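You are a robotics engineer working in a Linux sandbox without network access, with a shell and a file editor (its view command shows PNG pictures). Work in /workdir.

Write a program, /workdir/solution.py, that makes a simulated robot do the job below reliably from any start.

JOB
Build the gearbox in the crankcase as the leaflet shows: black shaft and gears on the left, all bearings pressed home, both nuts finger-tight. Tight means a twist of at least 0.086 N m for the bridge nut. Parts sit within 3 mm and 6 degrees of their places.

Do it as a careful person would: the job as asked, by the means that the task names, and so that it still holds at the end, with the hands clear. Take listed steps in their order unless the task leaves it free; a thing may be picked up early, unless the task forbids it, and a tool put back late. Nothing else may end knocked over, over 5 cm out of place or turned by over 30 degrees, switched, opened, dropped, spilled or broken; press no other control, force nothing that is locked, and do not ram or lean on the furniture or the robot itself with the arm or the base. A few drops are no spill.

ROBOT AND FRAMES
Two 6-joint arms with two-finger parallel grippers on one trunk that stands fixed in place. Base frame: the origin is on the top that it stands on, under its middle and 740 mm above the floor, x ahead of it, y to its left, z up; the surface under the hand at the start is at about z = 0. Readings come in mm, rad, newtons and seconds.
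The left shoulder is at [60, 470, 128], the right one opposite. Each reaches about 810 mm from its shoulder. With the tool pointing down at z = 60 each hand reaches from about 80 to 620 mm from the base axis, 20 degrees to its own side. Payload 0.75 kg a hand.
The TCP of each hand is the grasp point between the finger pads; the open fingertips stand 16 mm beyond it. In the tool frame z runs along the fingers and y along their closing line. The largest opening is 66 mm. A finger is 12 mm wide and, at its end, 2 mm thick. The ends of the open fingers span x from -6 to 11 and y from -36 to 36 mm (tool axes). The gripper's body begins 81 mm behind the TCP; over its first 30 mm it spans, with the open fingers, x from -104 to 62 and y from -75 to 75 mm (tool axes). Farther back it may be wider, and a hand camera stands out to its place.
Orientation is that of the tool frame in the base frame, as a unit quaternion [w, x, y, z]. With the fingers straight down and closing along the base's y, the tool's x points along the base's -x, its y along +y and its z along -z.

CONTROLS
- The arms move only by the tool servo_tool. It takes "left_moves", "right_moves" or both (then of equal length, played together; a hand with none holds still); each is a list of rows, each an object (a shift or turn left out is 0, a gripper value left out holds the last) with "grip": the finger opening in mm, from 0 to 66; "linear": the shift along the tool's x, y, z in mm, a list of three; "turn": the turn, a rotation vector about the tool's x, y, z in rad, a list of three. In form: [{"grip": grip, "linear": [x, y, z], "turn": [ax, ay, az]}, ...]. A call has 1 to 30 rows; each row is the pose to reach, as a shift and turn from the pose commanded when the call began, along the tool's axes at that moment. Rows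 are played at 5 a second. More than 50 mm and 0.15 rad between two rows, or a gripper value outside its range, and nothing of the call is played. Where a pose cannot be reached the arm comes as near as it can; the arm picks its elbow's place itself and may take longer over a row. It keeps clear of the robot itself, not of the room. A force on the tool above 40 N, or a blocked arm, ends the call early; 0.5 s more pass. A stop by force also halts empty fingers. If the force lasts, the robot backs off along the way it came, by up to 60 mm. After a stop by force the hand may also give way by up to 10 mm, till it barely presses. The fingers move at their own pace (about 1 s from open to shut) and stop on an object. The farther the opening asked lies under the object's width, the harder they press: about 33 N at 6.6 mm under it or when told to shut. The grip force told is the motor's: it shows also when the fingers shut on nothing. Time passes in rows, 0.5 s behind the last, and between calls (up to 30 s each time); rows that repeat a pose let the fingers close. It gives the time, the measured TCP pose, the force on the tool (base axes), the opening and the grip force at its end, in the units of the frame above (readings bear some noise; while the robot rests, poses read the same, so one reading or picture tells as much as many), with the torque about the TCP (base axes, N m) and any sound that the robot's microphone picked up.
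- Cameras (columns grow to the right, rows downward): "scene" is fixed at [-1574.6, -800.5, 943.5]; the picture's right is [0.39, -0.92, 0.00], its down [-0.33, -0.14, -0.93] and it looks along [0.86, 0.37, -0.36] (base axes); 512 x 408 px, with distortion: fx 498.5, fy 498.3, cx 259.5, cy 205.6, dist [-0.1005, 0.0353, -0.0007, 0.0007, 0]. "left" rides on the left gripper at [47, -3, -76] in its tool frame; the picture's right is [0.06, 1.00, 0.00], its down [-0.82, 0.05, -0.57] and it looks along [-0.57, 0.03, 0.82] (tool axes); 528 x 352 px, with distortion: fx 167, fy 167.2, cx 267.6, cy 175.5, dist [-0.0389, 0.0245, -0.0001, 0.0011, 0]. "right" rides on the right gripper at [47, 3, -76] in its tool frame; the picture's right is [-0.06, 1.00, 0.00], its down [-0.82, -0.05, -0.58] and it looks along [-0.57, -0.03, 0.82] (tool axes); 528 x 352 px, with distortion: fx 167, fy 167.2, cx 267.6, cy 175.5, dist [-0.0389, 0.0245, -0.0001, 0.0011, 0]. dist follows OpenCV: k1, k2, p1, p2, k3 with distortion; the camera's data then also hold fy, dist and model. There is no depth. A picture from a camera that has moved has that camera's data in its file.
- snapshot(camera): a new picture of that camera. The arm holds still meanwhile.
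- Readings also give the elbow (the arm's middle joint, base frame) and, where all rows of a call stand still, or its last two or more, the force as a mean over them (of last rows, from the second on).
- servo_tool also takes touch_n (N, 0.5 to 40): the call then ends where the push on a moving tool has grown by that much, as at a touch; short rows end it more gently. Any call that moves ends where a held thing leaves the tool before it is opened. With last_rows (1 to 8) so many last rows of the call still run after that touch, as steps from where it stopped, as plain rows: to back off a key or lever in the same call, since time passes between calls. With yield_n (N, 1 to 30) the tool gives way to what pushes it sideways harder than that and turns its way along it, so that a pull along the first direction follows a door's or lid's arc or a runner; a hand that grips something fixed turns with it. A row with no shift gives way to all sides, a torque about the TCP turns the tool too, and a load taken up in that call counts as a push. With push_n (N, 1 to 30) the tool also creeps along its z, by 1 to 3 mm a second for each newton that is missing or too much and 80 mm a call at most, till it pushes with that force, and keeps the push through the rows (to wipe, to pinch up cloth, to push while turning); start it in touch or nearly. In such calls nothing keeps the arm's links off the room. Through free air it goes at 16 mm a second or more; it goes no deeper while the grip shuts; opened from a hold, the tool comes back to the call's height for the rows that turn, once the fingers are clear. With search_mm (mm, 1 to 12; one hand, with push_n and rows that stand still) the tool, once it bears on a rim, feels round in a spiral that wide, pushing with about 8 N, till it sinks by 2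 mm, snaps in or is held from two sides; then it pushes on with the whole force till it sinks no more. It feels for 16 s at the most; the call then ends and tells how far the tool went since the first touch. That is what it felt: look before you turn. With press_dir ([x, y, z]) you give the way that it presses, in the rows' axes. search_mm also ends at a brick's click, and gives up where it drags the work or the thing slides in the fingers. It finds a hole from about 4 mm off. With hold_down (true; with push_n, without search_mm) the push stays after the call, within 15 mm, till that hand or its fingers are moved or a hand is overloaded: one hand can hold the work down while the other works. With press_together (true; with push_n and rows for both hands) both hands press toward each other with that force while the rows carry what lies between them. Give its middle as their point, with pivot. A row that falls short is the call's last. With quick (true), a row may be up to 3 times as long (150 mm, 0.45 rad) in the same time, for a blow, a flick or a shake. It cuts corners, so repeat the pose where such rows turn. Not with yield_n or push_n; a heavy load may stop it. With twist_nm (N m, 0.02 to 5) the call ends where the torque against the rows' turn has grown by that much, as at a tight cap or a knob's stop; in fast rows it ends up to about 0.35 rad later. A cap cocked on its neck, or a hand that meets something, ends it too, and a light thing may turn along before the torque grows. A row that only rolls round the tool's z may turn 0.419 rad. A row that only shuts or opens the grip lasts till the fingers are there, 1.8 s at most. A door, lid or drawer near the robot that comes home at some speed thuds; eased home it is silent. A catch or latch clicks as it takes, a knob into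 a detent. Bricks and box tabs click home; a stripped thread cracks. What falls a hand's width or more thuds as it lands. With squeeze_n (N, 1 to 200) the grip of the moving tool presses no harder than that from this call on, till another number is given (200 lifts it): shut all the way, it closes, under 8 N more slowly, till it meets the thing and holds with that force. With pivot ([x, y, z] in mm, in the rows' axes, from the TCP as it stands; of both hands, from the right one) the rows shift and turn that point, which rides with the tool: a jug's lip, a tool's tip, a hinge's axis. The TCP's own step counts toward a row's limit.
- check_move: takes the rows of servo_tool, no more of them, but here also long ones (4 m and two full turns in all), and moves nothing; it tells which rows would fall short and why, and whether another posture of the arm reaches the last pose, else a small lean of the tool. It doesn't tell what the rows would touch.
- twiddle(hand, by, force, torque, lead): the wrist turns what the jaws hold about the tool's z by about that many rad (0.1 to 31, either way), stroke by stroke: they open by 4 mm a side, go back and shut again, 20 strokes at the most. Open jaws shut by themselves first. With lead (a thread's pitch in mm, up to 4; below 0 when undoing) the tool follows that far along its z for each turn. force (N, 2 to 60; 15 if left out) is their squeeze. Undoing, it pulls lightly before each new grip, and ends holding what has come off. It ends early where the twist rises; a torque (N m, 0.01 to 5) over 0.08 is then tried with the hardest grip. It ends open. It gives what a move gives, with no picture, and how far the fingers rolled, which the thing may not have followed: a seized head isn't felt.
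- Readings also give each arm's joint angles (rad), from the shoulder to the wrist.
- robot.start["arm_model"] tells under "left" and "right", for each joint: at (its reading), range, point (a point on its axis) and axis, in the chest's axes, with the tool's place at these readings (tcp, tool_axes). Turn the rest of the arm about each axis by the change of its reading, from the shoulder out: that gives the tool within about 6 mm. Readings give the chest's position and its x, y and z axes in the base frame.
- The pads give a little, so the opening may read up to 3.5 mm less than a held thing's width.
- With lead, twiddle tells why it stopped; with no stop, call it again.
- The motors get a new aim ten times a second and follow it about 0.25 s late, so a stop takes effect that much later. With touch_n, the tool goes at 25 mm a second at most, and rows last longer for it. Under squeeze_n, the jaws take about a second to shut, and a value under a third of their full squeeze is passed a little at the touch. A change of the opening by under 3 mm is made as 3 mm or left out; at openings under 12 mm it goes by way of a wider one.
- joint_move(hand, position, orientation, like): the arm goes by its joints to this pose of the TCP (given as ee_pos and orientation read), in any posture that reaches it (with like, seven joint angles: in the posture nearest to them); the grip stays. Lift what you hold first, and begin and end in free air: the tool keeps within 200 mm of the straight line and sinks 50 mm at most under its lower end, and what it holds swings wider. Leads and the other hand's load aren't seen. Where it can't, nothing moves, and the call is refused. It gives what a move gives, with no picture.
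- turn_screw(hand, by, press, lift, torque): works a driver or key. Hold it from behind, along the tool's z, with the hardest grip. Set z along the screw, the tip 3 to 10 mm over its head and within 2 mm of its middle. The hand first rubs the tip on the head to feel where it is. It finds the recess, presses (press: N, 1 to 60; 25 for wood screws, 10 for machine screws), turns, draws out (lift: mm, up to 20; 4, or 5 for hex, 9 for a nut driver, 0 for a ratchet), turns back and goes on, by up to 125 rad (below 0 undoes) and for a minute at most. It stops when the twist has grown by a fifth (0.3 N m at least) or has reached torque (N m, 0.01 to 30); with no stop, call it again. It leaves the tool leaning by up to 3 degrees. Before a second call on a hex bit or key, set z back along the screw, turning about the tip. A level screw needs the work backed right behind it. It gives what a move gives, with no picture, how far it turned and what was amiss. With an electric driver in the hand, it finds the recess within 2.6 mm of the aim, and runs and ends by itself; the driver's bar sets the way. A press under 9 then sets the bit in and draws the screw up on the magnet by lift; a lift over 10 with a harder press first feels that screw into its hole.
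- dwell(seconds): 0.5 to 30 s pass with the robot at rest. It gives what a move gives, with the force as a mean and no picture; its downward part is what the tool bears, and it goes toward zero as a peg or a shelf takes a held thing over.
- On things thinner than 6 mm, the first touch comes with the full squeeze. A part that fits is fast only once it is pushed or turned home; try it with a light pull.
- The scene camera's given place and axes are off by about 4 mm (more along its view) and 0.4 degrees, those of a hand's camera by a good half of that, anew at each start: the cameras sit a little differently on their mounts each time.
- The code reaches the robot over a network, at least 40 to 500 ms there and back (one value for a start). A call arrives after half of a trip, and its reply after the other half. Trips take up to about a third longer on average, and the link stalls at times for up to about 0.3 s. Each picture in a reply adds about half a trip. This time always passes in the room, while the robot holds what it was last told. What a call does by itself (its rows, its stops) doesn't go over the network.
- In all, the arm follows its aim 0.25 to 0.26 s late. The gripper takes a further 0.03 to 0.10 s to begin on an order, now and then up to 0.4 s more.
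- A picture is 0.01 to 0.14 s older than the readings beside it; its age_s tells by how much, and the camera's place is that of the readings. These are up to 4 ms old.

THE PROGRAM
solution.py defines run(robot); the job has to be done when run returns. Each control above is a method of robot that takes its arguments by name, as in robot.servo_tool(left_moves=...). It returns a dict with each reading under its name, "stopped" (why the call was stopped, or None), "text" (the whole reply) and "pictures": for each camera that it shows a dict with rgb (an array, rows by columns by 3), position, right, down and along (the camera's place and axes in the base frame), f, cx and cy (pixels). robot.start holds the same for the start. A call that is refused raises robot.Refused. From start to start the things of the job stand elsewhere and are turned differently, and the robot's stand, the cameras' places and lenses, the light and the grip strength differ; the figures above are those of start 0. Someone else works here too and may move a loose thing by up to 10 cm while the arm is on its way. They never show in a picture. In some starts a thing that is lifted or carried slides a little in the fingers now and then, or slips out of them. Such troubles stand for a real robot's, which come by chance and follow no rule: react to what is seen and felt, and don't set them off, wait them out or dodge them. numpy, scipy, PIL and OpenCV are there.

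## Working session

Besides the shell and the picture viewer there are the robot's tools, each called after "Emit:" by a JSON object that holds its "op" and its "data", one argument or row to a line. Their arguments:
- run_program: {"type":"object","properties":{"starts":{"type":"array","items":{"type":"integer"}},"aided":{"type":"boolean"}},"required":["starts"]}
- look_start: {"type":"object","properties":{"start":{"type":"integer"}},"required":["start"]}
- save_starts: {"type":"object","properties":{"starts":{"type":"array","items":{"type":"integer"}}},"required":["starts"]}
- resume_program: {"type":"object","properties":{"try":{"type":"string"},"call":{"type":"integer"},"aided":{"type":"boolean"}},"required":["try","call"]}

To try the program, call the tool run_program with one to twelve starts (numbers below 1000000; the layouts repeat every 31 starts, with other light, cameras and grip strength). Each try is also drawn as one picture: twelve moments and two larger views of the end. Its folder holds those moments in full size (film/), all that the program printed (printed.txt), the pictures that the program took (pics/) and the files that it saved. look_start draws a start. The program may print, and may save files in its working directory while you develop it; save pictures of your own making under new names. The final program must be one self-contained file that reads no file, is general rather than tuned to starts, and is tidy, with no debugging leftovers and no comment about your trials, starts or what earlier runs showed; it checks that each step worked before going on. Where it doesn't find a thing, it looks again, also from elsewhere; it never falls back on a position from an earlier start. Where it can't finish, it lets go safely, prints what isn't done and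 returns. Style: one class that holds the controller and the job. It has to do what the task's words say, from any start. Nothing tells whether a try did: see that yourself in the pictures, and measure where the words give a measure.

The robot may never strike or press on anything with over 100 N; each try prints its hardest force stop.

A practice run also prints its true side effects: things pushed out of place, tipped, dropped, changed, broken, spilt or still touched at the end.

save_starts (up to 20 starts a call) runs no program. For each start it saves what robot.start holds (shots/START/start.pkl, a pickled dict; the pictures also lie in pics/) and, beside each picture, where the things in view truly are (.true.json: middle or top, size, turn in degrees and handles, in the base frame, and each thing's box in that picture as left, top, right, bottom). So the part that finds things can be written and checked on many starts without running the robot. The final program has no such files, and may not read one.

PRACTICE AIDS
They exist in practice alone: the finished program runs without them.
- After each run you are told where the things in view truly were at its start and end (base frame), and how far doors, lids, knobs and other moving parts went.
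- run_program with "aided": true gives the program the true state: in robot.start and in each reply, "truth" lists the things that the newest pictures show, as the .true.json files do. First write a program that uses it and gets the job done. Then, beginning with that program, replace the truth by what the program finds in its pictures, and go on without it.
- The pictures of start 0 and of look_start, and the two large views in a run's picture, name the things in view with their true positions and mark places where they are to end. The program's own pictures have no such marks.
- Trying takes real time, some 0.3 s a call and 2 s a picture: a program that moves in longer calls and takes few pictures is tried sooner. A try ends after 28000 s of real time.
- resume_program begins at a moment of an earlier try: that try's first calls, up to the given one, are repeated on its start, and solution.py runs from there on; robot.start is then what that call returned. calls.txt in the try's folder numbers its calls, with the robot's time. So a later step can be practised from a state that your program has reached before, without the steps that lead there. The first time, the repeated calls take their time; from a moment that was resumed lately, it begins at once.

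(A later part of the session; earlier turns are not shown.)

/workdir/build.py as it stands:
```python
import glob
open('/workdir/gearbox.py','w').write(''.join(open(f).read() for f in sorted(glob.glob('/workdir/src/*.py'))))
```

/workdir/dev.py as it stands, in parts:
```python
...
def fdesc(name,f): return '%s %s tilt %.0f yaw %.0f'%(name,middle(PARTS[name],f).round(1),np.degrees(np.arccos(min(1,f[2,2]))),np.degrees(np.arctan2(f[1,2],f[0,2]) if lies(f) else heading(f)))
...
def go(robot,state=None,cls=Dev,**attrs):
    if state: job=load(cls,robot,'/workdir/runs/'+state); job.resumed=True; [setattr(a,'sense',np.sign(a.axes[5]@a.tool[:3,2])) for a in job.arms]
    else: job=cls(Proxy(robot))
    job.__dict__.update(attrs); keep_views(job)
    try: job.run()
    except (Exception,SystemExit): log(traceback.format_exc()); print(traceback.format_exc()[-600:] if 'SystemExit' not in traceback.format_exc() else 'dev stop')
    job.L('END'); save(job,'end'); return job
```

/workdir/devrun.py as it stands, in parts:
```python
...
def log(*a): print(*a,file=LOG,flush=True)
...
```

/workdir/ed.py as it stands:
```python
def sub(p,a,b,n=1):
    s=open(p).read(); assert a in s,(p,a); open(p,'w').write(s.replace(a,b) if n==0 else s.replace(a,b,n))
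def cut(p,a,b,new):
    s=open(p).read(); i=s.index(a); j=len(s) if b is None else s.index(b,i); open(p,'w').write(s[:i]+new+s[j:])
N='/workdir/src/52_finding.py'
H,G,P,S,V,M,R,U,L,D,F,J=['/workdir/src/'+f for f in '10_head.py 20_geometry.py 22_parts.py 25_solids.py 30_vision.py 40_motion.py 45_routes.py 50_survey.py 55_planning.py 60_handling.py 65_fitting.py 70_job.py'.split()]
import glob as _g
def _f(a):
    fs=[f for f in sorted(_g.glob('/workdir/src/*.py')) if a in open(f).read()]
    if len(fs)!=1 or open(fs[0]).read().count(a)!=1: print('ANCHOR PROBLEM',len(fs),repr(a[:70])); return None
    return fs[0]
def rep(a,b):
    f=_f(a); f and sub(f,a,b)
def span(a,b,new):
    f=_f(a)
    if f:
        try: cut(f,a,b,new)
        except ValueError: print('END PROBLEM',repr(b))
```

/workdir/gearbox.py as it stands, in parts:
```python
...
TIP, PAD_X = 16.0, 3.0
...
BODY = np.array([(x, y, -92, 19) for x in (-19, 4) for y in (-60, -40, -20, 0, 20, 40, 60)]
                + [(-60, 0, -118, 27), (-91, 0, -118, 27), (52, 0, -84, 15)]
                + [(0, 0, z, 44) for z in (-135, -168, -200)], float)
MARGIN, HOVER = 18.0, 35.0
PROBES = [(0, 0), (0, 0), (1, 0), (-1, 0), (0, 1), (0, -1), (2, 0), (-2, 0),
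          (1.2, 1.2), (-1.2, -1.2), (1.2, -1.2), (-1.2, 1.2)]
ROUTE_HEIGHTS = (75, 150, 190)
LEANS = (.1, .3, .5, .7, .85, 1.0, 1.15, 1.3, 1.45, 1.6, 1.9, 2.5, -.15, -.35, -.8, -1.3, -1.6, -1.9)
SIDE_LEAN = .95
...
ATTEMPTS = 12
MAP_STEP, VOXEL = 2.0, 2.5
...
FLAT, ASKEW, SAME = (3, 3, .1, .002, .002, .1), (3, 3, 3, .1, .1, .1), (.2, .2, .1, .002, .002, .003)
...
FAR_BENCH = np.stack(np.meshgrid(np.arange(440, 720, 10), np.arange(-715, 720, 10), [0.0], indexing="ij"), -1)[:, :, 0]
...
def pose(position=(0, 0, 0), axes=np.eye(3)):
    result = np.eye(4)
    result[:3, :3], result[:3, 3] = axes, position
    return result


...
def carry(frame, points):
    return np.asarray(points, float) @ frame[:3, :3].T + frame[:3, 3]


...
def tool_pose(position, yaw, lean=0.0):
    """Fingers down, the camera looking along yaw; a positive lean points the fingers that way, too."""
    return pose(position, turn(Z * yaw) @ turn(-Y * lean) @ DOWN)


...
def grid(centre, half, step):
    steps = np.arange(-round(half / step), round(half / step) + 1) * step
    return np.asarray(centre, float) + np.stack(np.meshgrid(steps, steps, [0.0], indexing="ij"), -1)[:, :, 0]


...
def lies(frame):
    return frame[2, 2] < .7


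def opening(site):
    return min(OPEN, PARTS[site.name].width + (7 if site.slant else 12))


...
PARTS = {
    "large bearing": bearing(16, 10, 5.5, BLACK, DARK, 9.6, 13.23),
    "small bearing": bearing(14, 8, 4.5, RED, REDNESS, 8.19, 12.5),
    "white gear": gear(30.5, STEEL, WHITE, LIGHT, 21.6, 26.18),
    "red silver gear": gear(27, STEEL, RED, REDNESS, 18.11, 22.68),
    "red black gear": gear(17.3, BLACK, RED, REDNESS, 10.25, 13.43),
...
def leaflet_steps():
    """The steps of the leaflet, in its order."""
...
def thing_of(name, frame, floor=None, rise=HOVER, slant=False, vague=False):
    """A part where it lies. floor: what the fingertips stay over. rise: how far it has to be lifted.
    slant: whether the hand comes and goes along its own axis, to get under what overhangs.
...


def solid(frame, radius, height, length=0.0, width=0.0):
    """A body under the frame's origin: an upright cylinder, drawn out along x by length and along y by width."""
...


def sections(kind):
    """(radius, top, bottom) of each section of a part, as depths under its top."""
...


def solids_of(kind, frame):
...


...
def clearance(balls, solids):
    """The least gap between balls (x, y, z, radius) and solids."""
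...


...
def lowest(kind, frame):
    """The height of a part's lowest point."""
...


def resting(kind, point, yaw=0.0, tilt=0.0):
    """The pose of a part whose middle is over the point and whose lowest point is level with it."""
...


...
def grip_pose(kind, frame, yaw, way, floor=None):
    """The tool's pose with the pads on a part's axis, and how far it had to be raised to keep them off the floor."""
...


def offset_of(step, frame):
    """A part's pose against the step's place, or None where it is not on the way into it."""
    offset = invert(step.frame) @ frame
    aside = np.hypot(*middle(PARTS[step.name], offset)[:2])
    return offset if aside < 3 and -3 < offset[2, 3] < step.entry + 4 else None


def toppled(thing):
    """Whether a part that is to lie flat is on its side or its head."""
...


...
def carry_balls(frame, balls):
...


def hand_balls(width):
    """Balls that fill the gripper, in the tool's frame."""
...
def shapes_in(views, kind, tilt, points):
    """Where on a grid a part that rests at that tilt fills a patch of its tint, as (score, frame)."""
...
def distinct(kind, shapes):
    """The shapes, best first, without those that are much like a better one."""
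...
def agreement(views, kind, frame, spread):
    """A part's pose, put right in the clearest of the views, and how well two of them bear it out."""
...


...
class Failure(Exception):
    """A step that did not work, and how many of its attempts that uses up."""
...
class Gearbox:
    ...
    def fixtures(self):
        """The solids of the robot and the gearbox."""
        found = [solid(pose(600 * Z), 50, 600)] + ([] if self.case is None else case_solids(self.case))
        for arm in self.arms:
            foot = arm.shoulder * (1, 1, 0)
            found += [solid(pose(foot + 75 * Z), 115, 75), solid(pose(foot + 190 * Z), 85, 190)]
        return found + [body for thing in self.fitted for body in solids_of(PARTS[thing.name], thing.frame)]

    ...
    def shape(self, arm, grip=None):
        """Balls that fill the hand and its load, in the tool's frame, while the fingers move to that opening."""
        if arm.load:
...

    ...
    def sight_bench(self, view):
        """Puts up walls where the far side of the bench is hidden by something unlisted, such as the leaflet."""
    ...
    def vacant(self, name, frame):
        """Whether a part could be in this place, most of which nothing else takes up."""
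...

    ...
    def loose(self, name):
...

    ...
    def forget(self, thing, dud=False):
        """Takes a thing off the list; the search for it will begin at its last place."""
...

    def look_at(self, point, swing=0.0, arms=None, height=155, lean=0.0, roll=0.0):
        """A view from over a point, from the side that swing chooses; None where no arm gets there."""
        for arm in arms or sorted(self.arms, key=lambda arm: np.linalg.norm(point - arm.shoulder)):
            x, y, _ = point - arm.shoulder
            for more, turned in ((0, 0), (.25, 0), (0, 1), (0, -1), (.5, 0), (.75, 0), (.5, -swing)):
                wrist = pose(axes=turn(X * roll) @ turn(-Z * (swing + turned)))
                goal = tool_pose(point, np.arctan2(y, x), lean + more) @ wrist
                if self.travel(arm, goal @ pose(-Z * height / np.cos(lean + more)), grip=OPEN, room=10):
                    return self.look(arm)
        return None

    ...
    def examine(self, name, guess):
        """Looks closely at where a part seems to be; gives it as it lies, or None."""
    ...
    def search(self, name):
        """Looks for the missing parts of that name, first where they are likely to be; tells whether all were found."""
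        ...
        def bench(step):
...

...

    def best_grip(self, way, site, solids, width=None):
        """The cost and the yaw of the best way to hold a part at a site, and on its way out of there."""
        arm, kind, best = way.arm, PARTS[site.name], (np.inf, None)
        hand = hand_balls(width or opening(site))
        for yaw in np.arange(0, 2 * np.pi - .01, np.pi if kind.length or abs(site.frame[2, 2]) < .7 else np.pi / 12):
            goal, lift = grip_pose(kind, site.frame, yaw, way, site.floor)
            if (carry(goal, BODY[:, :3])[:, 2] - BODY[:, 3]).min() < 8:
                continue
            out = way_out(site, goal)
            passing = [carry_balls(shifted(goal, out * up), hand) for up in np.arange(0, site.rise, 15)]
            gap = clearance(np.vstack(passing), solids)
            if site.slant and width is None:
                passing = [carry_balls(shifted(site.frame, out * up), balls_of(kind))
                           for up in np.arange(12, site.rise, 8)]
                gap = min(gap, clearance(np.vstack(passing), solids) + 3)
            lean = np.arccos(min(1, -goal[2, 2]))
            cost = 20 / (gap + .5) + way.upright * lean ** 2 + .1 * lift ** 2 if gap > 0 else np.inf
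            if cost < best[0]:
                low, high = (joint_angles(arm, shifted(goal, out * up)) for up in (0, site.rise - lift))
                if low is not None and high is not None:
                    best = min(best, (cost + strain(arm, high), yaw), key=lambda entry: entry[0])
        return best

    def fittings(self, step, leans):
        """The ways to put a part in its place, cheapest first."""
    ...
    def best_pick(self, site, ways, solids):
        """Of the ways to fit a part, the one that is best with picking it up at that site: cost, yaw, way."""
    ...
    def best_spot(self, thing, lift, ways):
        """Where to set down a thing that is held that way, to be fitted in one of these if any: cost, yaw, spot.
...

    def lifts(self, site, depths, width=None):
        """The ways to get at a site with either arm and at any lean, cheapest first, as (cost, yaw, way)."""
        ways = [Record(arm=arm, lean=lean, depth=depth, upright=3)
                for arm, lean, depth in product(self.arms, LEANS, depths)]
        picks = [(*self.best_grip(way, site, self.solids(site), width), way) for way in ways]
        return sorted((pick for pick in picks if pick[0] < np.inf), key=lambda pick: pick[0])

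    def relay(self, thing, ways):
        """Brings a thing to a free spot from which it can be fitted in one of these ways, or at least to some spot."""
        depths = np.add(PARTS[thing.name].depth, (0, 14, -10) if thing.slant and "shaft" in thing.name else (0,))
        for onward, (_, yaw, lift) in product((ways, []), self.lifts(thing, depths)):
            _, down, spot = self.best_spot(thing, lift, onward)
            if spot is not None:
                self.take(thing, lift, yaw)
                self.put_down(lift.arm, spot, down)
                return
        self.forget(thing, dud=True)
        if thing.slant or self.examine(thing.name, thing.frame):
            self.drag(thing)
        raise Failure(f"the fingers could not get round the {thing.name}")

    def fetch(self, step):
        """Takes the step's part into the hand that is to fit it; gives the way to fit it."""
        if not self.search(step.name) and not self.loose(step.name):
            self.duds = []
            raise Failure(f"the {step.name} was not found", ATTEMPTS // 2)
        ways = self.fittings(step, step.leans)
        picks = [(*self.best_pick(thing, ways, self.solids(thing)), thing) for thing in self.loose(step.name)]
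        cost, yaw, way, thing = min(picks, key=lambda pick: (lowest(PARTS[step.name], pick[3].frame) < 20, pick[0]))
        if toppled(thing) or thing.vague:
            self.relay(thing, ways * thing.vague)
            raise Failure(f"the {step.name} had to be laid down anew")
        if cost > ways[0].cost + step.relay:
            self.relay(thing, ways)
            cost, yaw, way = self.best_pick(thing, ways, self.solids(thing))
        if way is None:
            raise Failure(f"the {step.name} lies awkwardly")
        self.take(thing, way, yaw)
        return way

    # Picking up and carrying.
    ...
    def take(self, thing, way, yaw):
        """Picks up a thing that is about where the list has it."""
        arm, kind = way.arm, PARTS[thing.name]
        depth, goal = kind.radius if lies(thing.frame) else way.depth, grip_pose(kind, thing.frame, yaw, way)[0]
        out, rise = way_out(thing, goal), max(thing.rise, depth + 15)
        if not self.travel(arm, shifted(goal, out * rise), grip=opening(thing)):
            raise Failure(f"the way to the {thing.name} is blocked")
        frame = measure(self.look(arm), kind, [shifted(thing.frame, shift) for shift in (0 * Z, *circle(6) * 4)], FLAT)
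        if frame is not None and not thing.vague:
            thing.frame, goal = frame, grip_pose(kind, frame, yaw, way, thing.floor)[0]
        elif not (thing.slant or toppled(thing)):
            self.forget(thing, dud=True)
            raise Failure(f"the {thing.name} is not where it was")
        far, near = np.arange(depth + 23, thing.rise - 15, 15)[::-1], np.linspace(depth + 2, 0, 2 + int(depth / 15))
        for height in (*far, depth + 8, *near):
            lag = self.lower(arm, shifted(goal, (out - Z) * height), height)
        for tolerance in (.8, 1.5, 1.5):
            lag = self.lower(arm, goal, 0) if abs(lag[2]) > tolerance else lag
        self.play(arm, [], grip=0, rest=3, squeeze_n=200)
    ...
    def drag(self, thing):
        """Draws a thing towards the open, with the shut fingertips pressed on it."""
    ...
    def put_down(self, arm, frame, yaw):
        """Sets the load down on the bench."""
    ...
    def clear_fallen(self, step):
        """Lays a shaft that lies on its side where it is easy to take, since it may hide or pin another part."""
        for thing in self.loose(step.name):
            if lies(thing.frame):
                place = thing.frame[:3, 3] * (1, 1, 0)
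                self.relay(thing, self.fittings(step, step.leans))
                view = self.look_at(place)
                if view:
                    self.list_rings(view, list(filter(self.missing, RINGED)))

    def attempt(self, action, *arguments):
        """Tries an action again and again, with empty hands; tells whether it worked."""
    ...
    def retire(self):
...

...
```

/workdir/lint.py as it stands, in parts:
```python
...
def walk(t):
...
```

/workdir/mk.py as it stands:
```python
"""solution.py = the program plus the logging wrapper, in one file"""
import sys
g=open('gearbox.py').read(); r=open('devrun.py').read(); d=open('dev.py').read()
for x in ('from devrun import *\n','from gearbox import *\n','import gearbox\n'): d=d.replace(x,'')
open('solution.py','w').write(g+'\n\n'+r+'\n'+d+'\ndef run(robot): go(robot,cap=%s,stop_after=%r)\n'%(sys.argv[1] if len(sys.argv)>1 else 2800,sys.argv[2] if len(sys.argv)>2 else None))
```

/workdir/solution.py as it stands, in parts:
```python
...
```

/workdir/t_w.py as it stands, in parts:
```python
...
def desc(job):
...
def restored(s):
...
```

Emit:
{"op": "run_program", "data": {
  "starts": [22]
}}

```text
start 22: the program ran to its end; ended at 17 s after 176 calls; force stops 0; side effects: none; picture: runs/065_start22/film.png
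truly, at the start (base frame, mm): main shaft middle [366.0, 205.0, 42.0], turned 96.0 degrees; output shaft middle [454.0, 159.0, 56.0], turned -88.0 degrees; white ringed silver gear middle [219.0, -270.0, 6.0], turned -81.0 degrees; red ringed silver gear middle [315.0, -259.0, 6.0], turned -120.0 degrees; yellow ringed black gear middle [252.0, 300.0, 6.0], turned -174.0 degrees; yellow ringed silver gear middle [54.0, -111.0, 6.0], turned -22.0 degrees; bearing bridge middle [422.0, -221.0, 5.0], turned -75.0 degrees; front sprocket middle [320.0, -438.0, 6.0], turned -83.0 degrees; large bearing middle [394.0, 95.0, 5.0], turned -89.0 degrees; large bearing middle [270.0, 213.0, 5.0], turned 133.0 degrees; small bearing middle [313.0, 146.0, 4.0], turned 24.0 degrees; bridge nut middle [302.0, -368.0, 5.0], turned -174.0 degrees; small bearing middle [322.0, 404.0, 4.0], turned -57.0 degrees; bridge nut middle [173.0, -445.0, 5.0], turned -4.0 degrees; shaft board middle [453.0, 194.0, 8.0], turned -88.0 degrees; box of nitrile gloves middle [656.0, -580.0, 33.0], turned -95.0 degrees
truly, at the end (base frame, mm): main shaft middle [366.0, 205.0, 42.0], turned 96.0 degrees; output shaft middle [454.0, 159.0, 56.0], turned -88.0 degrees; white ringed silver gear middle [219.0, -270.0, 6.0], turned -81.0 degrees; red ringed silver gear middle [315.0, -259.0, 6.0], turned -120.0 degrees; yellow ringed black gear middle [252.0, 300.0, 6.0], turned -174.0 degrees; yellow ringed silver gear middle [54.0, -111.0, 6.0], turned -22.0 degrees; bearing bridge middle [422.0, -221.0, 5.0], turned -75.0 degrees; front sprocket middle [320.0, -438.0, 6.0], turned -83.0 degrees; large bearing middle [394.0, 95.0, 5.0], turned -89.0 degrees; large bearing middle [270.0, 213.0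, 5.0], turned 133.0 degrees; small bearing middle [313.0, 146.0, 4.0], turned 24.0 degrees; bridge nut middle [302.0, -368.0, 5.0], turned -174.0 degrees; small bearing middle [322.0, 404.0, 4.0], turned -57.0 degrees; bridge nut middle [173.0, -445.0, 5.0], turned -4.0 degrees; shaft board middle [453.0, 194.0, 8.0], turned -88.0 degrees; box of nitrile gloves middle [656.0, -580.0, 33.0], turned -95.0 degrees
(0, -0.3, -0.5, -0.65, -0.8, -1.0, -1.15, -1.3)
az 0.00 z  5    135    115    108    104    100     93     86     84?
az 0.00 z 45    124    117    117    117    116    114    111    108?
az 0.22 z  5    135    116    110    105    102     94     89     84?
az 0.22 z 45    125    118    119    118    117    116    114    107?
az 0.50 z  5    133    113    109    105    100     93     87     84?
az 0.50 z 45    124    118    119    118    117    115    114    112?
az 0.78 z  5    135    114    109    105    101     92     86     85?
az 0.78 z 45    125    119    118    118    117    116    112    120?
az 1.20 z  5    135    115    107    104     98     92     86     85?
az 1.20 z 45    124    118    116    117    114    112    109    128?
az 1.57 z  5    137    114    109    105    100     93     85     84?
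az 1.57 z 45    125    118    118    117    115    114    114    129?
az .22 z  12    135    116    112    109    107    101     98     89?
az .22 z  25    130    116    116    117    117    116    113     96?
az .22 z  70    121    118    119    120    118    116     93?   112?
az .22 z 100     ok     ok     ok     ok     ok     88?   101?   112?
az .22 z 140     ok     ok     ok     ok     82?    91?    96?   101?
grip 2.0    135    116    110    105    102     94     89     84?
grip 18.0    135    116    110    105    102     94     89     84?
grip 40.0    135    116    110    105    102     94     89     84?
dyaw -0.4    150    129    120    116    111    103     98     87 
dyaw 0.4    156    134    126    120    116    109    102     91
```

```bash
cd /workdir; cat > e2.py <<'EOF'
from ed import *
rep('''        """The solids of the robot and the gearbox."""''','''        """The solids of the gearbox and the robot, with the zone round each arm's foot that the hands stay out of."""''')
rep('''            found += [solid(pose(foot + 75 * Z), 115, 75), solid(pose(foot + 190 * Z), 85, 190)]
''','''            found += [solid(pose(foot + top * Z), radius, top - bottom) for radius, bottom, top in FOOT]
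''')
rep('''MARGIN, HOVER = 18.0, 35.0
''','''FOOT = [(103, 0, 8), (110, 34, 80), (85, 0, 190)]
MARGIN, HOVER = 18.0, 35.0
''')
rep("1.6, 1.9, 2.5, -.15, -.35, -.8, -1.3, -1.6, -1.9)","1.6, 1.9, 2.2, 2.5, -.15, -.35, -.65, -1.3, -1.6, -1.9, -2.2)")
span('''    def best_grip(self''','''            if (carry(goal, BODY''','''    def best_grip(self, way, site, solids, width=None):
        """The cost and the yaw of the best way to hold a part at a site, and on its way out of there."""
        arm, kind, best = way.arm, PARTS[site.name], (np.inf, None)
        hand = hand_balls(width or opening(site))
        for yaw, awkwardness in grip_yaws(site):
            goal, lift = grip_pose(kind, site.frame, yaw, way, site.floor)
''')
rep("+ way.upright * lean ** 2 + .1 * lift ** 2 if gap","+ way.upright * lean ** 2 + .1 * lift ** 2 + awkwardness if gap")
rep('''def offset_of(step''','''def grip_yaws(site):
    """The yaws at which a part may be gripped, each with its cost. A lying shaft may also be taken from aside."""
    if abs(site.frame[2, 2]) >= .7 and not PARTS[site.name].length:
        return [(yaw, 0) for yaw in np.arange(24) * np.pi / 12]
    rolls = (0, .4, -.4) if "shaft" in site.name else (0,)
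    return [(yaw + roll, 6 * abs(roll)) for roll in rolls for yaw in (0, np.pi)]


def clears_collars(kind, way):
    """Whether the fingers can shut on a shaft that way without meeting one of its wider sections."""
    tool = tool_pose(-Z * way.depth, 0, way.lean) @ pose((-kind.pad, 0, 3 - TIP))
    return clearance(carry_balls(tool, hand_balls(kind.width)), solids_of(kind, pose())) > 0


def offset_of(step''')
span('''    def lifts(self, site''','''        ways = self.fittings(step, step.leans)''','''    def lifts(self, site, depths, width=None):
        """The ways to get at a site with either arm and at any lean, cheapest first, as (cost, yaw, way).

        The first of the depths is the best."""
        solids, picks = self.solids(site), []
        for arm, lean, depth in product(self.arms, LEANS, depths):
            way = Record(arm=arm, lean=lean, depth=depth, upright=3)
            if width or "shaft" not in site.name or clears_collars(PARTS[site.name], way):
                cost, yaw = self.best_grip(way, site, solids, width)
                picks.append((cost + abs(depth - depths[0]) / 7, yaw, way))
        return sorted((pick for pick in picks if pick[0] < np.inf), key=lambda pick: pick[0])

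    def relay(self, thing, ways):
        """Brings a thing to a free spot from which it can be fitted in one of these ways, or at least to some spot.

        Tells whether it did. What can't be lifted straight up may come out slantwise."""
        depths = np.add(PARTS[thing.name].depth, (0, 14, -10) if lies(thing.frame) and "shaft" in thing.name else (0,))
        for onward, (_, yaw, lift) in product((ways, []), self.lifts(thing, depths)):
            _, down, spot = self.best_spot(thing, lift, onward)
            if spot is not None:
                self.take(thing, lift, yaw)
                self.put_down(lift.arm, spot, down)
                return True
        if thing.slant:
            return False
        thing.slant = True
        return self.relay(thing, ways)

    def bring_out(self, thing, ways):
        """The same for a thing that is needed now; one that the fingers can't get round is dragged."""
        if not self.relay(thing, ways):
            self.forget(thing, dud=True)
            if lowest(PARTS[thing.name], thing.frame) > 20 or self.examine(thing.name, thing.frame):
                self.drag(thing)
            raise Failure(f"the fingers could not get round the {thing.name}")

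    def fetch(self, step):
        """Takes the step's part into the hand that is to fit it; gives the way to fit it."""
        if not self.search(step.name) and not self.loose(step.name):
            self.duds = []
            raise Failure(f"the {step.name} was not found", ATTEMPTS // 2)
''')
rep("            self.relay(thing, ways * thing.vague)","            self.bring_out(thing, ways * thing.vague)")
rep('''            self.relay(thing, ways)
            cost, yaw''','''            self.bring_out(thing, ways)
            cost, yaw''')
rep("elif not (thing.slant or toppled(thing)):","elif not (thing.slant or lies(thing.frame)):")
rep('''            if lies(thing.frame):
                place = thing.frame[:3, 3] * (1, 1, 0)
                self.relay(thing, self.fittings(step, step.leans))
                view''','''            place = thing.frame[:3, 3] * (1, 1, 0)
            if lies(thing.frame) and self.relay(thing, self.fittings(step, step.leans)):
                view''')
EOF
python3 e2.py; python3 build.py; python3 lint.py; cat > t_l4.py <<'EOF'
from t_w import *
import time
for name in('main shaft','output shaft'):
    for d in (0,14,-10): print(name,d,[l for l in LEANS if not clears_collars(PARTS[name],Record(lean=l,depth=PARTS[name].depth+d))])
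def plan(job,th,step):
    step.frame=job.case@step.place; ways=job.fittings(step,step.leans); t=time.process_time()
    depths=np.add(PARTS[th.name].depth,(0,14,-10) if lies(th.frame) else (0,))
    print('  direct',job.best_pick(th,ways,job.solids(th))[:2])
    for th.slant in (False,True):
        L=job.lifts(th,depths); print('  slant',th.slant,len(L),'cpu %.0f'%(time.process_time()-t))
        for c,yaw,w in L[:4]:
            cs,down,spot=job.best_spot(th,w,ways); print('    %.1f yaw %.2f lean %.2f depth %d %s'%(c,yaw,w.lean,w.depth,w.arm.side),'-> %.1f'%cs,down,spot is not None and fdesc(th.name,spot),'cpu %.0f'%(time.process_time()-t))
steps={s.name:s for s in leaflet_steps()}
for s in (20,26):
    job,vs=restored(s); job.far_bench=np.zeros(FAR_BENCH.shape[:2])
    for v in vs: job.sight_bench(v)
    print(s,desc(job)); plan(job,job.loose('main shaft')[0],steps['main shaft'])
job,vs=restored(22)
for v in vs: v.screens=np.array(job.fixtures())
job.things=[t for t in job.things if t.name!='nut']; bench=grid((350,0,0),760,MAP_STEP); bench=bench[np.abs(bench[:,0,0]-350)<330]
kind=PARTS['nut']
for sc,f in list(distinct(kind,shapes_in(vs,kind,0,bench)))[:30]:
    g,sh=agreement(vs,kind,f,FLAT); print('%.2f %.2f = %.2f'%(sc,sh,sh+sc/2),fdesc('nut',g),job.vacant('nut',f))
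th=thing_of('nut',resting(kind,np.array([170,-446,0.]))); job.things.append(th); plan(job,th,steps['nut'])
EOF
python3 t_l4.py
```

```text
unknown methods set() unused set()
long lines 0 lines 2170
main shaft 0 []
main shaft 14 [1.9, 2.2, 2.5, -1.6, -1.9, -2.2]
main shaft -10 []
output shaft 0 []
output shaft 14 []
output shaft -10 []
20  [x604 +3deg y-718..-473] [x460 -0deg y-218..198]
  direct (inf, None)
  slant False 3 cpu 0
    5.3 yaw -0.40 lean 2.20 depth 38 left -> 9.1 0 main shaft     [150. 120.  11.] tilt  96 yaw  -99 cpu 1
    6.9 yaw -0.40 lean 2.20 depth 28 left -> 9.2 0 main shaft     [150. 120.  11.] tilt  96 yaw  -99 cpu 1
    13.2 yaw -0.40 lean 1.90 depth 38 left -> 8.2 0 main shaft     [150. 120.  11.] tilt  96 yaw  -99 cpu 2
  slant True 3 cpu 3
    5.1 yaw -0.40 lean 2.20 depth 38 left -> 9.1 0 main shaft     [150. 120.  11.] tilt  96 yaw  -99 cpu 3
    6.6 yaw -0.40 lean 2.20 depth 28 left -> 9.2 0 main shaft     [150. 120.  11.] tilt  96 yaw  -99 cpu 4
    13.2 yaw -0.40 lean 1.90 depth 38 left -> 8.2 0 main shaft     [150. 120.  11.] tilt  96 yaw  -99 cpu 4
26  [x603 +4deg y-718..-473] [x465 +2deg y-248..167]
  direct (inf, None)
  slant False 7 cpu 0
    3.9 yaw 3.14 lean -2.20 depth 38 left -> 11.1 3.141592653589793 main shaft     [120. -90.  11.] tilt  96 yaw -128 cpu 1
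    3.9 yaw 0.00 lean 2.50 depth 38 left -> 9.3 0 main shaft     [120. -90.  11.] tilt  96 yaw -128 cpu 1
    5.6 yaw -0.40 lean 2.20 depth 38 left -> 7.6 0 main shaft     [120. -90.  11.] tilt  96 yaw -128 cpu 2
    6.4 yaw -0.40 lean 1.90 depth 38 left -> 7.6 0 main shaft     [150. -60.  11.] tilt  96 yaw -131 cpu 2
  slant True 7 cpu 3
    3.4 yaw 3.14 lean -2.20 depth 38 left -> 11.1 3.141592653589793 main shaft     [120. -90.  11.] tilt  96 yaw -128 cpu 4
    4.2 yaw 0.00 lean 2.50 depth 38 left -> 9.3 0 main shaft     [120. -90.  11.] tilt  96 yaw -128 cpu 4
    5.3 yaw -0.40 lean 2.20 depth 38 left -> 7.6 0 main shaft     [120. -90.  11.] tilt  96 yaw -128 cpu 5
    6.3 yaw 0.00 lean 2.50 depth 28 left -> 9.3 0 main shaft     [120. -90.  11.] tilt  96 yaw -128 cpu 5
0.91 0.84 = 1.29 nut            [ 298. -370.    5.] tilt   0 yaw    0 True
0.78 0.45 = 0.84 nut            [253. 294.   5.] tilt   0 yaw   -0 False
0.65 0.19 = 0.52 nut            [300. 674.   5.] tilt   0 yaw    0 True
0.60 0.44 = 0.74 nut            [ 405. -759.    5.] tilt   0 yaw    0 True
0.59 0.18 = 0.47 nut            [ 313. -268.    5.] tilt   0 yaw   -0 False
0.57 0.77 = 1.05 nut            [ 169. -446.    5.] tilt   0 yaw   -0 True
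0.52 0.57 = 0.83 nut            [ 472. -761.    5.] tilt   0 yaw   -0 True
0.51 0.38 = 0.63 nut            [305. 709.   5.] tilt   0 yaw    0 True
0.50 0.32 = 0.57 nut            [ 98. 135.   5.] tilt   0 yaw    0 False
0.49 0.00 = 0.24 nut            [ 23. -33.   5.] tilt   0 yaw    0 False
0.48 0.36 = 0.60 nut            [507. 659.   5.] tilt   0 yaw   -0 True
0.46 0.31 = 0.54 nut            [ 586. -575.    5.] tilt   0 yaw   -0 True
0.46 0.47 = 0.70 nut            [365. 207.   5.] tilt   0 yaw    0 False
0.45 0.40 = 0.62 nut            [156. 228.   5.] tilt   0 yaw   -0 False
0.44 0.00 = 0.22 nut            [26. 32.  5.] tilt   0 yaw   -0 False
0.43 0.23 = 0.44 nut            [482. 728.   5.] tilt   0 yaw    0 True
0.43 0.45 = 0.66 nut            [524. 735.   5.] tilt   0 yaw   -0 True
0.43 0.34 = 0.55 nut            [325. 403.   5.] tilt   0 yaw   -0 False
  direct (inf, None)
  slant False 0 cpu 0
  slant True 1 cpu 2
    6.4 yaw 0.26 lean -0.65 depth 5 right -> 10.7 2.8797932657906435 nut            [150.  60.   5.] tilt   0 yaw  102 cpu 3
```

```bash
cd /workdir; cat > e2.py <<'EOF'
from ed import *
rep('''    return clearance(carry_balls(tool, hand_balls(kind.width)), solids_of(kind, pose())) > 0
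''','''    collars = [body for body in solids_of(kind, pose()) if body[-1] > kind.width / 2]
    return clearance(carry_balls(tool, hand_balls(kind.width - 4)), collars) > 1
''')
rep("(.5, 0), (.75, 0), (.5, -swing)):","(.5, 0), (.75, 0), (.5, -swing), (-.4, 0)):")
EOF
python3 e2.py; python3 build.py; python3 lint.py; python3 t_l4.py | grep -v "= "; python3 - <<'EOF'
from gearbox import *
k=PARTS['main shaft']
for d in(28,38,44,52):
  print(d,[(l,round(clearance(carry_balls(tool_pose(-Z*d,0,l)@pose((-k.pad,0,3-TIP)),hand_balls(k.width-4)),[b for b in solids_of(k,pose()) if b[-1]>8.5]),1)) for l in (1.3,1.6,1.9,2.2,2.5,-1.6,-1.9,-2.2)])
EOF
```

```text
unknown methods set() unused set()
long lines 0 lines 2171
main shaft 0 [2.5, -2.2]
main shaft 14 [1.45, 1.6, 1.9, 2.2, 2.5, -1.3, -1.6, -1.9, -2.2]
main shaft -10 []
output shaft 0 []
output shaft 14 []
output shaft -10 []
20  [x604 +3deg y-718..-473] [x460 -0deg y-218..198]
  direct (inf, None)
  slant False 3 cpu 0
    5.3 yaw -0.40 lean 2.20 depth 38 left -> 9.1 0 main shaft     [150. 120.  11.] tilt  96 yaw  -99 cpu 1
    6.9 yaw -0.40 lean 2.20 depth 28 left -> 9.2 0 main shaft     [150. 120.  11.] tilt  96 yaw  -99 cpu 1
    13.2 yaw -0.40 lean 1.90 depth 38 left -> 8.2 0 main shaft     [150. 120.  11.] tilt  96 yaw  -99 cpu 2
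  slant True 3 cpu 3
    5.1 yaw -0.40 lean 2.20 depth 38 left -> 9.1 0 main shaft     [150. 120.  11.] tilt  96 yaw  -99 cpu 3
    6.6 yaw -0.40 lean 2.20 depth 28 left -> 9.2 0 main shaft     [150. 120.  11.] tilt  96 yaw  -99 cpu 3
    13.2 yaw -0.40 lean 1.90 depth 38 left -> 8.2 0 main shaft     [150. 120.  11.] tilt  96 yaw  -99 cpu 4
26  [x603 +4deg y-718..-473] [x465 +2deg y-248..167]
  direct (inf, None)
  slant False 5 cpu 0
    5.6 yaw -0.40 lean 2.20 depth 38 left -> 7.6 0 main shaft     [120. -90.  11.] tilt  96 yaw -128 cpu 1
    6.4 yaw -0.40 lean 1.90 depth 38 left -> 7.6 0 main shaft     [150. -60.  11.] tilt  96 yaw -131 cpu 1
    6.4 yaw 0.00 lean 2.50 depth 28 left -> 9.3 0 main shaft     [120. -90.  11.] tilt  96 yaw -128 cpu 2
    7.6 yaw -0.40 lean 2.20 depth 28 left -> 7.8 0 main shaft     [120. -90.  11.] tilt  96 yaw -128 cpu 2
  slant True 5 cpu 3
    5.3 yaw -0.40 lean 2.20 depth 38 left -> 7.6 0 main shaft     [120. -90.  11.] tilt  96 yaw -128 cpu 3
    6.3 yaw 0.00 lean 2.50 depth 28 left -> 9.3 0 main shaft     [120. -90.  11.] tilt  96 yaw -128 cpu 4
    6.4 yaw -0.40 lean 1.90 depth 38 left -> 7.6 0 main shaft     [150. -60.  11.] tilt  96 yaw -131 cpu 4
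    7.1 yaw -0.40 lean 2.20 depth 28 left -> 7.8 0 main shaft     [120. -90.  11.] tilt  96 yaw -128 cpu 5
  direct (inf, None)
  slant False 0 cpu 0
  slant True 1 cpu 2
    6.4 yaw 0.26 lean -0.65 depth 5 right -> 10.7 2.8797932657906435 nut            [150.  60.   5.] tilt   0 yaw  102 cpu 3
28 [(1.3, np.float64(25.4)), (1.6, np.float64(21.6)), (1.9, np.float64(15.4)), (2.2, np.float64(7.8)), (2.5, np.float64(1.6)), (-1.6, np.float64(19.4)), (-1.9, np.float64(12.7)), (-2.2, np.float64(5.1))]
38 [(1.3, np.float64(15.4)), (1.6, np.float64(12.5)), (1.9, np.float64(7.3)), (2.2, np.float64(2.8)), (2.5, np.float64(-0.6)), (-1.6, np.float64(10.4)), (-1.9, np.float64(5.1)), (-2.2, np.float64(0.8))]
44 [(1.3, np.float64(9.4)), (1.6, np.float64(6.8)), (1.9, np.float64(2.9)), (2.2, np.float64(-1.1)), (2.5, np.float64(-3.5)), (-1.6, np.float64(5.3)), (-1.9, np.float64(1.5)), (-2.2, np.float64(-1.8))]
52 [(1.3, np.float64(1.4)), (1.6, np.float64(-1.0)), (1.9, np.float64(-3.2)), (2.2, np.float64(-4.5)), (2.5, np.float64(-5.1)), (-1.6, np.float64(-1.9)), (-1.9, np.float64(-3.5)), (-2.2, np.float64(-4.7))]
```

```bash
cd /workdir; python3 mk.py 520; cat >> solution.py <<'EOF'

class Quick(Dev):
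    def run(s):
        steps=leaflet_steps(); s.attempt(s.explore); s.attempt(s.lay_out,steps)
        for t in s.loose('nut'):
            if np.linalg.norm((t.frame[:3,3]-s.arms[1].shoulder)[:2])<140:
                step=[x for x in steps if x.name=='nut'][0]
                s.L('relay',s.relay(t,s.fittings(step,step.leans)))
        for t in s.things: log('    ',fdesc(t.name,t.frame))
        s.retire()
def run(robot): go(robot,cls=Quick,cap=520)
EOF
```

```text
(no output)
```

Emit:
{"op": "run_program", "data": {
  "starts": [20,26,22]
}}

```text
start 20: the program ran to its end; ended at 294 s after 113 calls; force stops 0; side effects: none; picture: runs/066_start20/film.png
truly, at the start (base frame, mm): main shaft middle [498.0, 227.0, 11.0], turned -96.0 degrees; output shaft middle [405.0, 161.0, 56.0], turned -94.0 degrees; white ringed silver gear middle [35.0, -185.0, 6.0], turned 107.0 degrees; red ringed black gear middle [204.0, 102.0, 6.0], turned 116.0 degrees; red ringed silver gear middle [326.0, -249.0, 6.0], turned -174.0 degrees; yellow ringed black gear middle [173.0, 310.0, 6.0], turned 136.0 degrees; yellow ringed silver gear middle [137.0, -122.0, 6.0], turned 68.0 degrees; blue ringed black gear middle [147.0, 24.0, 6.0], turned 142.0 degrees; blue ringed silver gear middle [126.0, -322.0, 6.0], turned 178.0 degrees; brass spacer middle [349.0, 318.0, 4.0], turned -110.0 degrees; brass spacer middle [202.0, 385.0, 4.0], turned 119.0 degrees; bearing bridge middle [407.0, -164.0, 5.0], turned 98.0 degrees; front sprocket middle [408.0, -494.0, 6.0], turned -10.0 degrees; large bearing middle [319.0, 126.0, 5.0], turned -177.0 degrees; large bearing middle [198.0, 202.0, 5.0], turned -69.0 degrees; small bearing middle [254.0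, 254.0, 4.0], turned -86.0 degrees
truly, at the end (base frame, mm): main shaft middle [156.0, 119.0, 11.0], turned 166.0 degrees; output shaft middle [405.0, 161.0, 56.0], turned -94.0 degrees; white ringed silver gear middle [35.0, -185.0, 6.0], turned 107.0 degrees; red ringed black gear middle [256.0, 153.0, 6.0], turned 115.0 degrees; red ringed silver gear middle [326.0, -249.0, 6.0], turned -174.0 degrees; yellow ringed black gear middle [173.0, 310.0, 6.0], turned 136.0 degrees; yellow ringed silver gear middle [137.0, -122.0, 6.0], turned 68.0 degrees; blue ringed silver gear middle [126.0, -322.0, 6.0], turned 178.0 degrees; bearing bridge middle [407.0, -164.0, 5.0], turned 98.0 degrees; front sprocket middle [408.0, -494.0, 6.0], turned -10.0 degrees; large bearing middle [319.0, 126.0, 5.0], turned -177.0 degrees; large bearing middle [198.0, 202.0, 5.0], turned -69.0 degrees; bridge nut middle [451.0, -378.0, 5.0], turned 136.0 degrees; bridge nut middle [261.0, -404.0, 5.0], turned -144.0 degrees; shaft board middle [408.0, 196.0, 8.0], turned -94.0 degrees; box of nitrile gloves middle [656.0, -580.0, 33.0], turned -95.0 degrees

start 26: the program ran to its end; ended at 318 s after 115 calls; force stops 0; side effects: none; picture: runs/066_start26/film.png
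truly, at the start (base frame, mm): main shaft middle [498.0, 204.0, 12.0], turned 63.0 degrees; output shaft middle [406.0, 135.0, 56.0], turned -90.0 degrees; white ringed silver gear middle [198.0, -299.0, 6.0], turned -11.0 degrees; red ringed black gear middle [214.0, 223.0, 6.0], turned 133.0 degrees; red ringed silver gear middle [299.0, -203.0, 6.0], turned -141.0 degrees; yellow ringed black gear middle [140.0, 308.0, 6.0], turned -54.0 degrees; yellow ringed silver gear middle [178.0, -195.0, 6.0], turned -30.0 degrees; blue ringed black gear middle [130.0, 122.0, 6.0], turned 71.0 degrees; blue ringed silver gear middle [72.0, -272.0, 6.0], turned -47.0 degrees; brass spacer middle [516.0, 353.0, 4.0], turned -26.0 degrees; bearing bridge middle [449.0, -406.0, 5.0], turned 135.0 degrees; front sprocket middle [152.0, 18.0, 6.0], turned 134.0 degrees; large bearing middle [324.0, 126.0, 5.0], turned 168.0 degrees; large bearing middle [311.0, 200.0, 5.0], turned -108.0 degrees; small bearing middle [317.0, 268.0, 4.0], turned -83.0 degrees; bridge nut middle [343.0, -298.0, 5.0], turned -175.0 degrees
truly, at the end (base frame, mm): main shaft middle [121.0, -92.0, 11.0], turned -41.0 degrees; output shaft middle [406.0, 135.0, 56.0], turned -90.0 degrees; white ringed silver gear middle [198.0, -299.0, 6.0], turned -11.0 degrees; red ringed silver gear middle [299.0, -203.0, 6.0], turned -141.0 degrees; yellow ringed black gear middle [140.0, 308.0, 6.0], turned -54.0 degrees; yellow ringed silver gear middle [178.0, -195.0, 6.0], turned -30.0 degrees; blue ringed silver gear middle [72.0, -272.0, 6.0], turned -47.0 degrees; brass spacer middle [516.0, 353.0, 4.0], turned -26.0 degrees; brass spacer middle [528.0, 237.0, 4.0], turned 110.0 degrees; bearing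 bridge middle [449.0, -406.0, 5.0], turned 135.0 degrees; front sprocket middle [152.0, 18.0, 6.0], turned 134.0 degrees; large bearing middle [324.0, 126.0, 5.0], turned 168.0 degrees; large bearing middle [311.0, 200.0, 5.0], turned -108.0 degrees; small bearing middle [317.0, 268.0, 4.0], turned -83.0 degrees; bridge nut middle [343.0, -298.0, 5.0], turned -175.0 degrees; small bearing middle [224.0, 300.0, 4.0], turned -150.0 degrees

start 22: the program ran to its end; ended at 279 s after 106 calls; force stops 0; side effects: none; picture: runs/066_start22/film.png
truly, at the start (base frame, mm): main shaft middle [366.0, 205.0, 42.0], turned 96.0 degrees; output shaft middle [454.0, 159.0, 56.0], turned -88.0 degrees; white ringed silver gear middle [219.0, -270.0, 6.0], turned -81.0 degrees; red ringed silver gear middle [315.0, -259.0, 6.0], turned -120.0 degrees; yellow ringed black gear middle [252.0, 300.0, 6.0], turned -174.0 degrees; yellow ringed silver gear middle [54.0, -111.0, 6.0], turned -22.0 degrees; bearing bridge middle [422.0, -221.0, 5.0], turned -75.0 degrees; front sprocket middle [320.0, -438.0, 6.0], turned -83.0 degrees; large bearing middle [394.0, 95.0, 5.0], turned -89.0 degrees; large bearing middle [270.0, 213.0, 5.0], turned 133.0 degrees; small bearing middle [313.0, 146.0, 4.0], turned 24.0 degrees; bridge nut middle [302.0, -368.0, 5.0], turned -174.0 degrees; small bearing middle [322.0, 404.0, 4.0], turned -57.0 degrees; bridge nut middle [173.0, -445.0, 5.0], turned -4.0 degrees; shaft board middle [453.0, 194.0, 8.0], turned -88.0 degrees; box of nitrile gloves middle [656.0, -580.0, 33.0], turned -95.0 degrees
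truly, at the end (base frame, mm): main shaft middle [366.0, 205.0, 42.0], turned 96.0 degrees; output shaft middle [454.0, 159.0, 56.0], turned -88.0 degrees; white ringed silver gear middle [219.0, -270.0, 6.0], turned -81.0 degrees; red ringed black gear middle [158.0, 230.0, 6.0], turned -163.0 degrees; red ringed silver gear middle [315.0, -259.0, 6.0], turned -120.0 degrees; yellow ringed silver gear middle [54.0, -111.0, 6.0], turned -22.0 degrees; blue ringed black gear middle [110.0, 138.0, 6.0], turned -18.0 degrees; brass spacer middle [90.0, 226.0, 4.0], turned -23.0 degrees; bearing bridge middle [422.0, -221.0, 5.0], turned -75.0 degrees; front sprocket middle [320.0, -438.0, 6.0], turned -83.0 degrees; large bearing middle [394.0, 95.0, 5.0], turned -89.0 degrees; small bearing middle [313.0, 146.0, 4.0], turned 24.0 degrees; bridge nut middle [302.0, -368.0, 5.0], turned -174.0 degrees; bridge nut middle [424.0, -417.0, 5.0], turned -82.0 degrees; shaft board middle [453.0, 194.0, 8.0], turned -88.0 degrees; box of nitrile gloves middle [656.0, -580.0, 33.0], turned -95.0 degrees
```

```bash
cd /workdir; for s in 20 26 22; do echo "== $s"; grep -v "^     " runs/066_start$s/log.txt | cut -c1-230; cat runs/066_start$s/printed.txt; done; grep -c "fall short\|fell short" runs/066_start22/texts.txt; grep -n "red black" runs/066_start20/log.txt
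```

```text
== 20
90 t=222 EXPLORED cpu 76 case [278.4 -48.2   0. ] missing []
90 STATE ('clear_fallen', 'output shaft', -21) t=222
90 t=222 BEGIN clear_fallen output shaft -21
90 t=222 OK clear_fallen output shaft -21 cpu 0 
90 STATE ('clear_fallen', 'main shaft', 21) t=222
90 t=222 BEGIN clear_fallen main shaft 21
90 t=222 take left main shaft [498.  231.8  10.9] tilt 97 yaw -2 grip yaw -0.40 lean 2.20
102 t=272   width 16.0
102 t=272 put_down left main shaft [150.  120.   10.9] tilt 96 yaw -99
105 t=279   held [-1.5  0.2 -1.6] [ 0.1 -0.4  0.1] mid [-124.7  167.9   43.7] []
107 t=282   sink to 1.6 of -0.5 [-0.4  1.8  6. ] [ 1.  -0.7]
111 t=289   look_at [539.1 230.7   0. ] left
111 t=289 OK clear_fallen main shaft 21 cpu 3 
113 t=294 END
113 STATE end t=294
== 26
90 t=235 EXPLORED cpu 75 case [276.  -48.6   0. ] missing []
90 STATE ('clear_fallen', 'output shaft', -21) t=235
90 t=235 BEGIN clear_fallen output shaft -21
90 t=235 OK clear_fallen output shaft -21 cpu 0 
90 STATE ('clear_fallen', 'main shaft', 21) t=235
90 t=235 BEGIN clear_fallen main shaft 21
90 t=235 take left main shaft [495.8 207.3  10.9] tilt 98 yaw -24 grip yaw -0.40 lean 2.20
102 t=287   width 16.1
102 t=287 put_down left main shaft [120.  -90.   10.9] tilt 96 yaw -128
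105 t=298   held [-2.2  0.  -2.3] [-0.1 -0.8 -0.1] mid [-155.4  -41.6   41.3] []
108 t=302   sink to 1.8 of -0.5 [ 1.1 -1.2  6.5] [ 1.  -1.8]
113 t=313   look_at [533.2 190.3   0. ] left
113 t=313 OK clear_fallen main shaft 21 cpu 4 
115 t=318 END
115 STATE end t=318
== 22
90 t=219 EXPLORED cpu 63 case [275.2 -51.6   0. ] missing []
90 STATE ('clear_fallen', 'output shaft', -21) t=219
90 t=219 BEGIN clear_fallen output shaft -21
90 t=219 OK clear_fallen output shaft -21 cpu 0 
90 STATE ('clear_fallen', 'main shaft', 21) t=219
90 t=219 BEGIN clear_fallen main shaft 21
90 t=219 OK clear_fallen main shaft 21 cpu 0 
90 t=219 take right nut [ 169.2 -445.6    5. ] tilt 0 yaw -0 grip yaw 0.26 lean -0.65
97 t=262   width 11.1
97 t=262 put_down right nut [ 420. -420.    5.] tilt 0 yaw -172
99 t=265   held [ 1.  -0.3 -0.5] [0.1 5.5 0. ] mid [ 142.  -368.4   36.2] []
101 t=268   sink to 0.5 of -0.5 [ 3.5 -0.8  6.1] [-0.  0.]
103 t=272 relay True
106 t=279 END
106 STATE end t=279
0
6:     red black gear [205.1 103.2   6. ] tilt 0 yaw 0
38:     red black gear [205.1 103.2   6. ] tilt 0 yaw 0
```

```bash
cd /workdir; python3 build.py; python3 lint.py; cp gearbox.py solution.py; cp -r src src_v11; grep -n "open(\|pickle\|truth" solution.py
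```

```text
unknown methods set() unused set()
long lines 0 lines 2171
```

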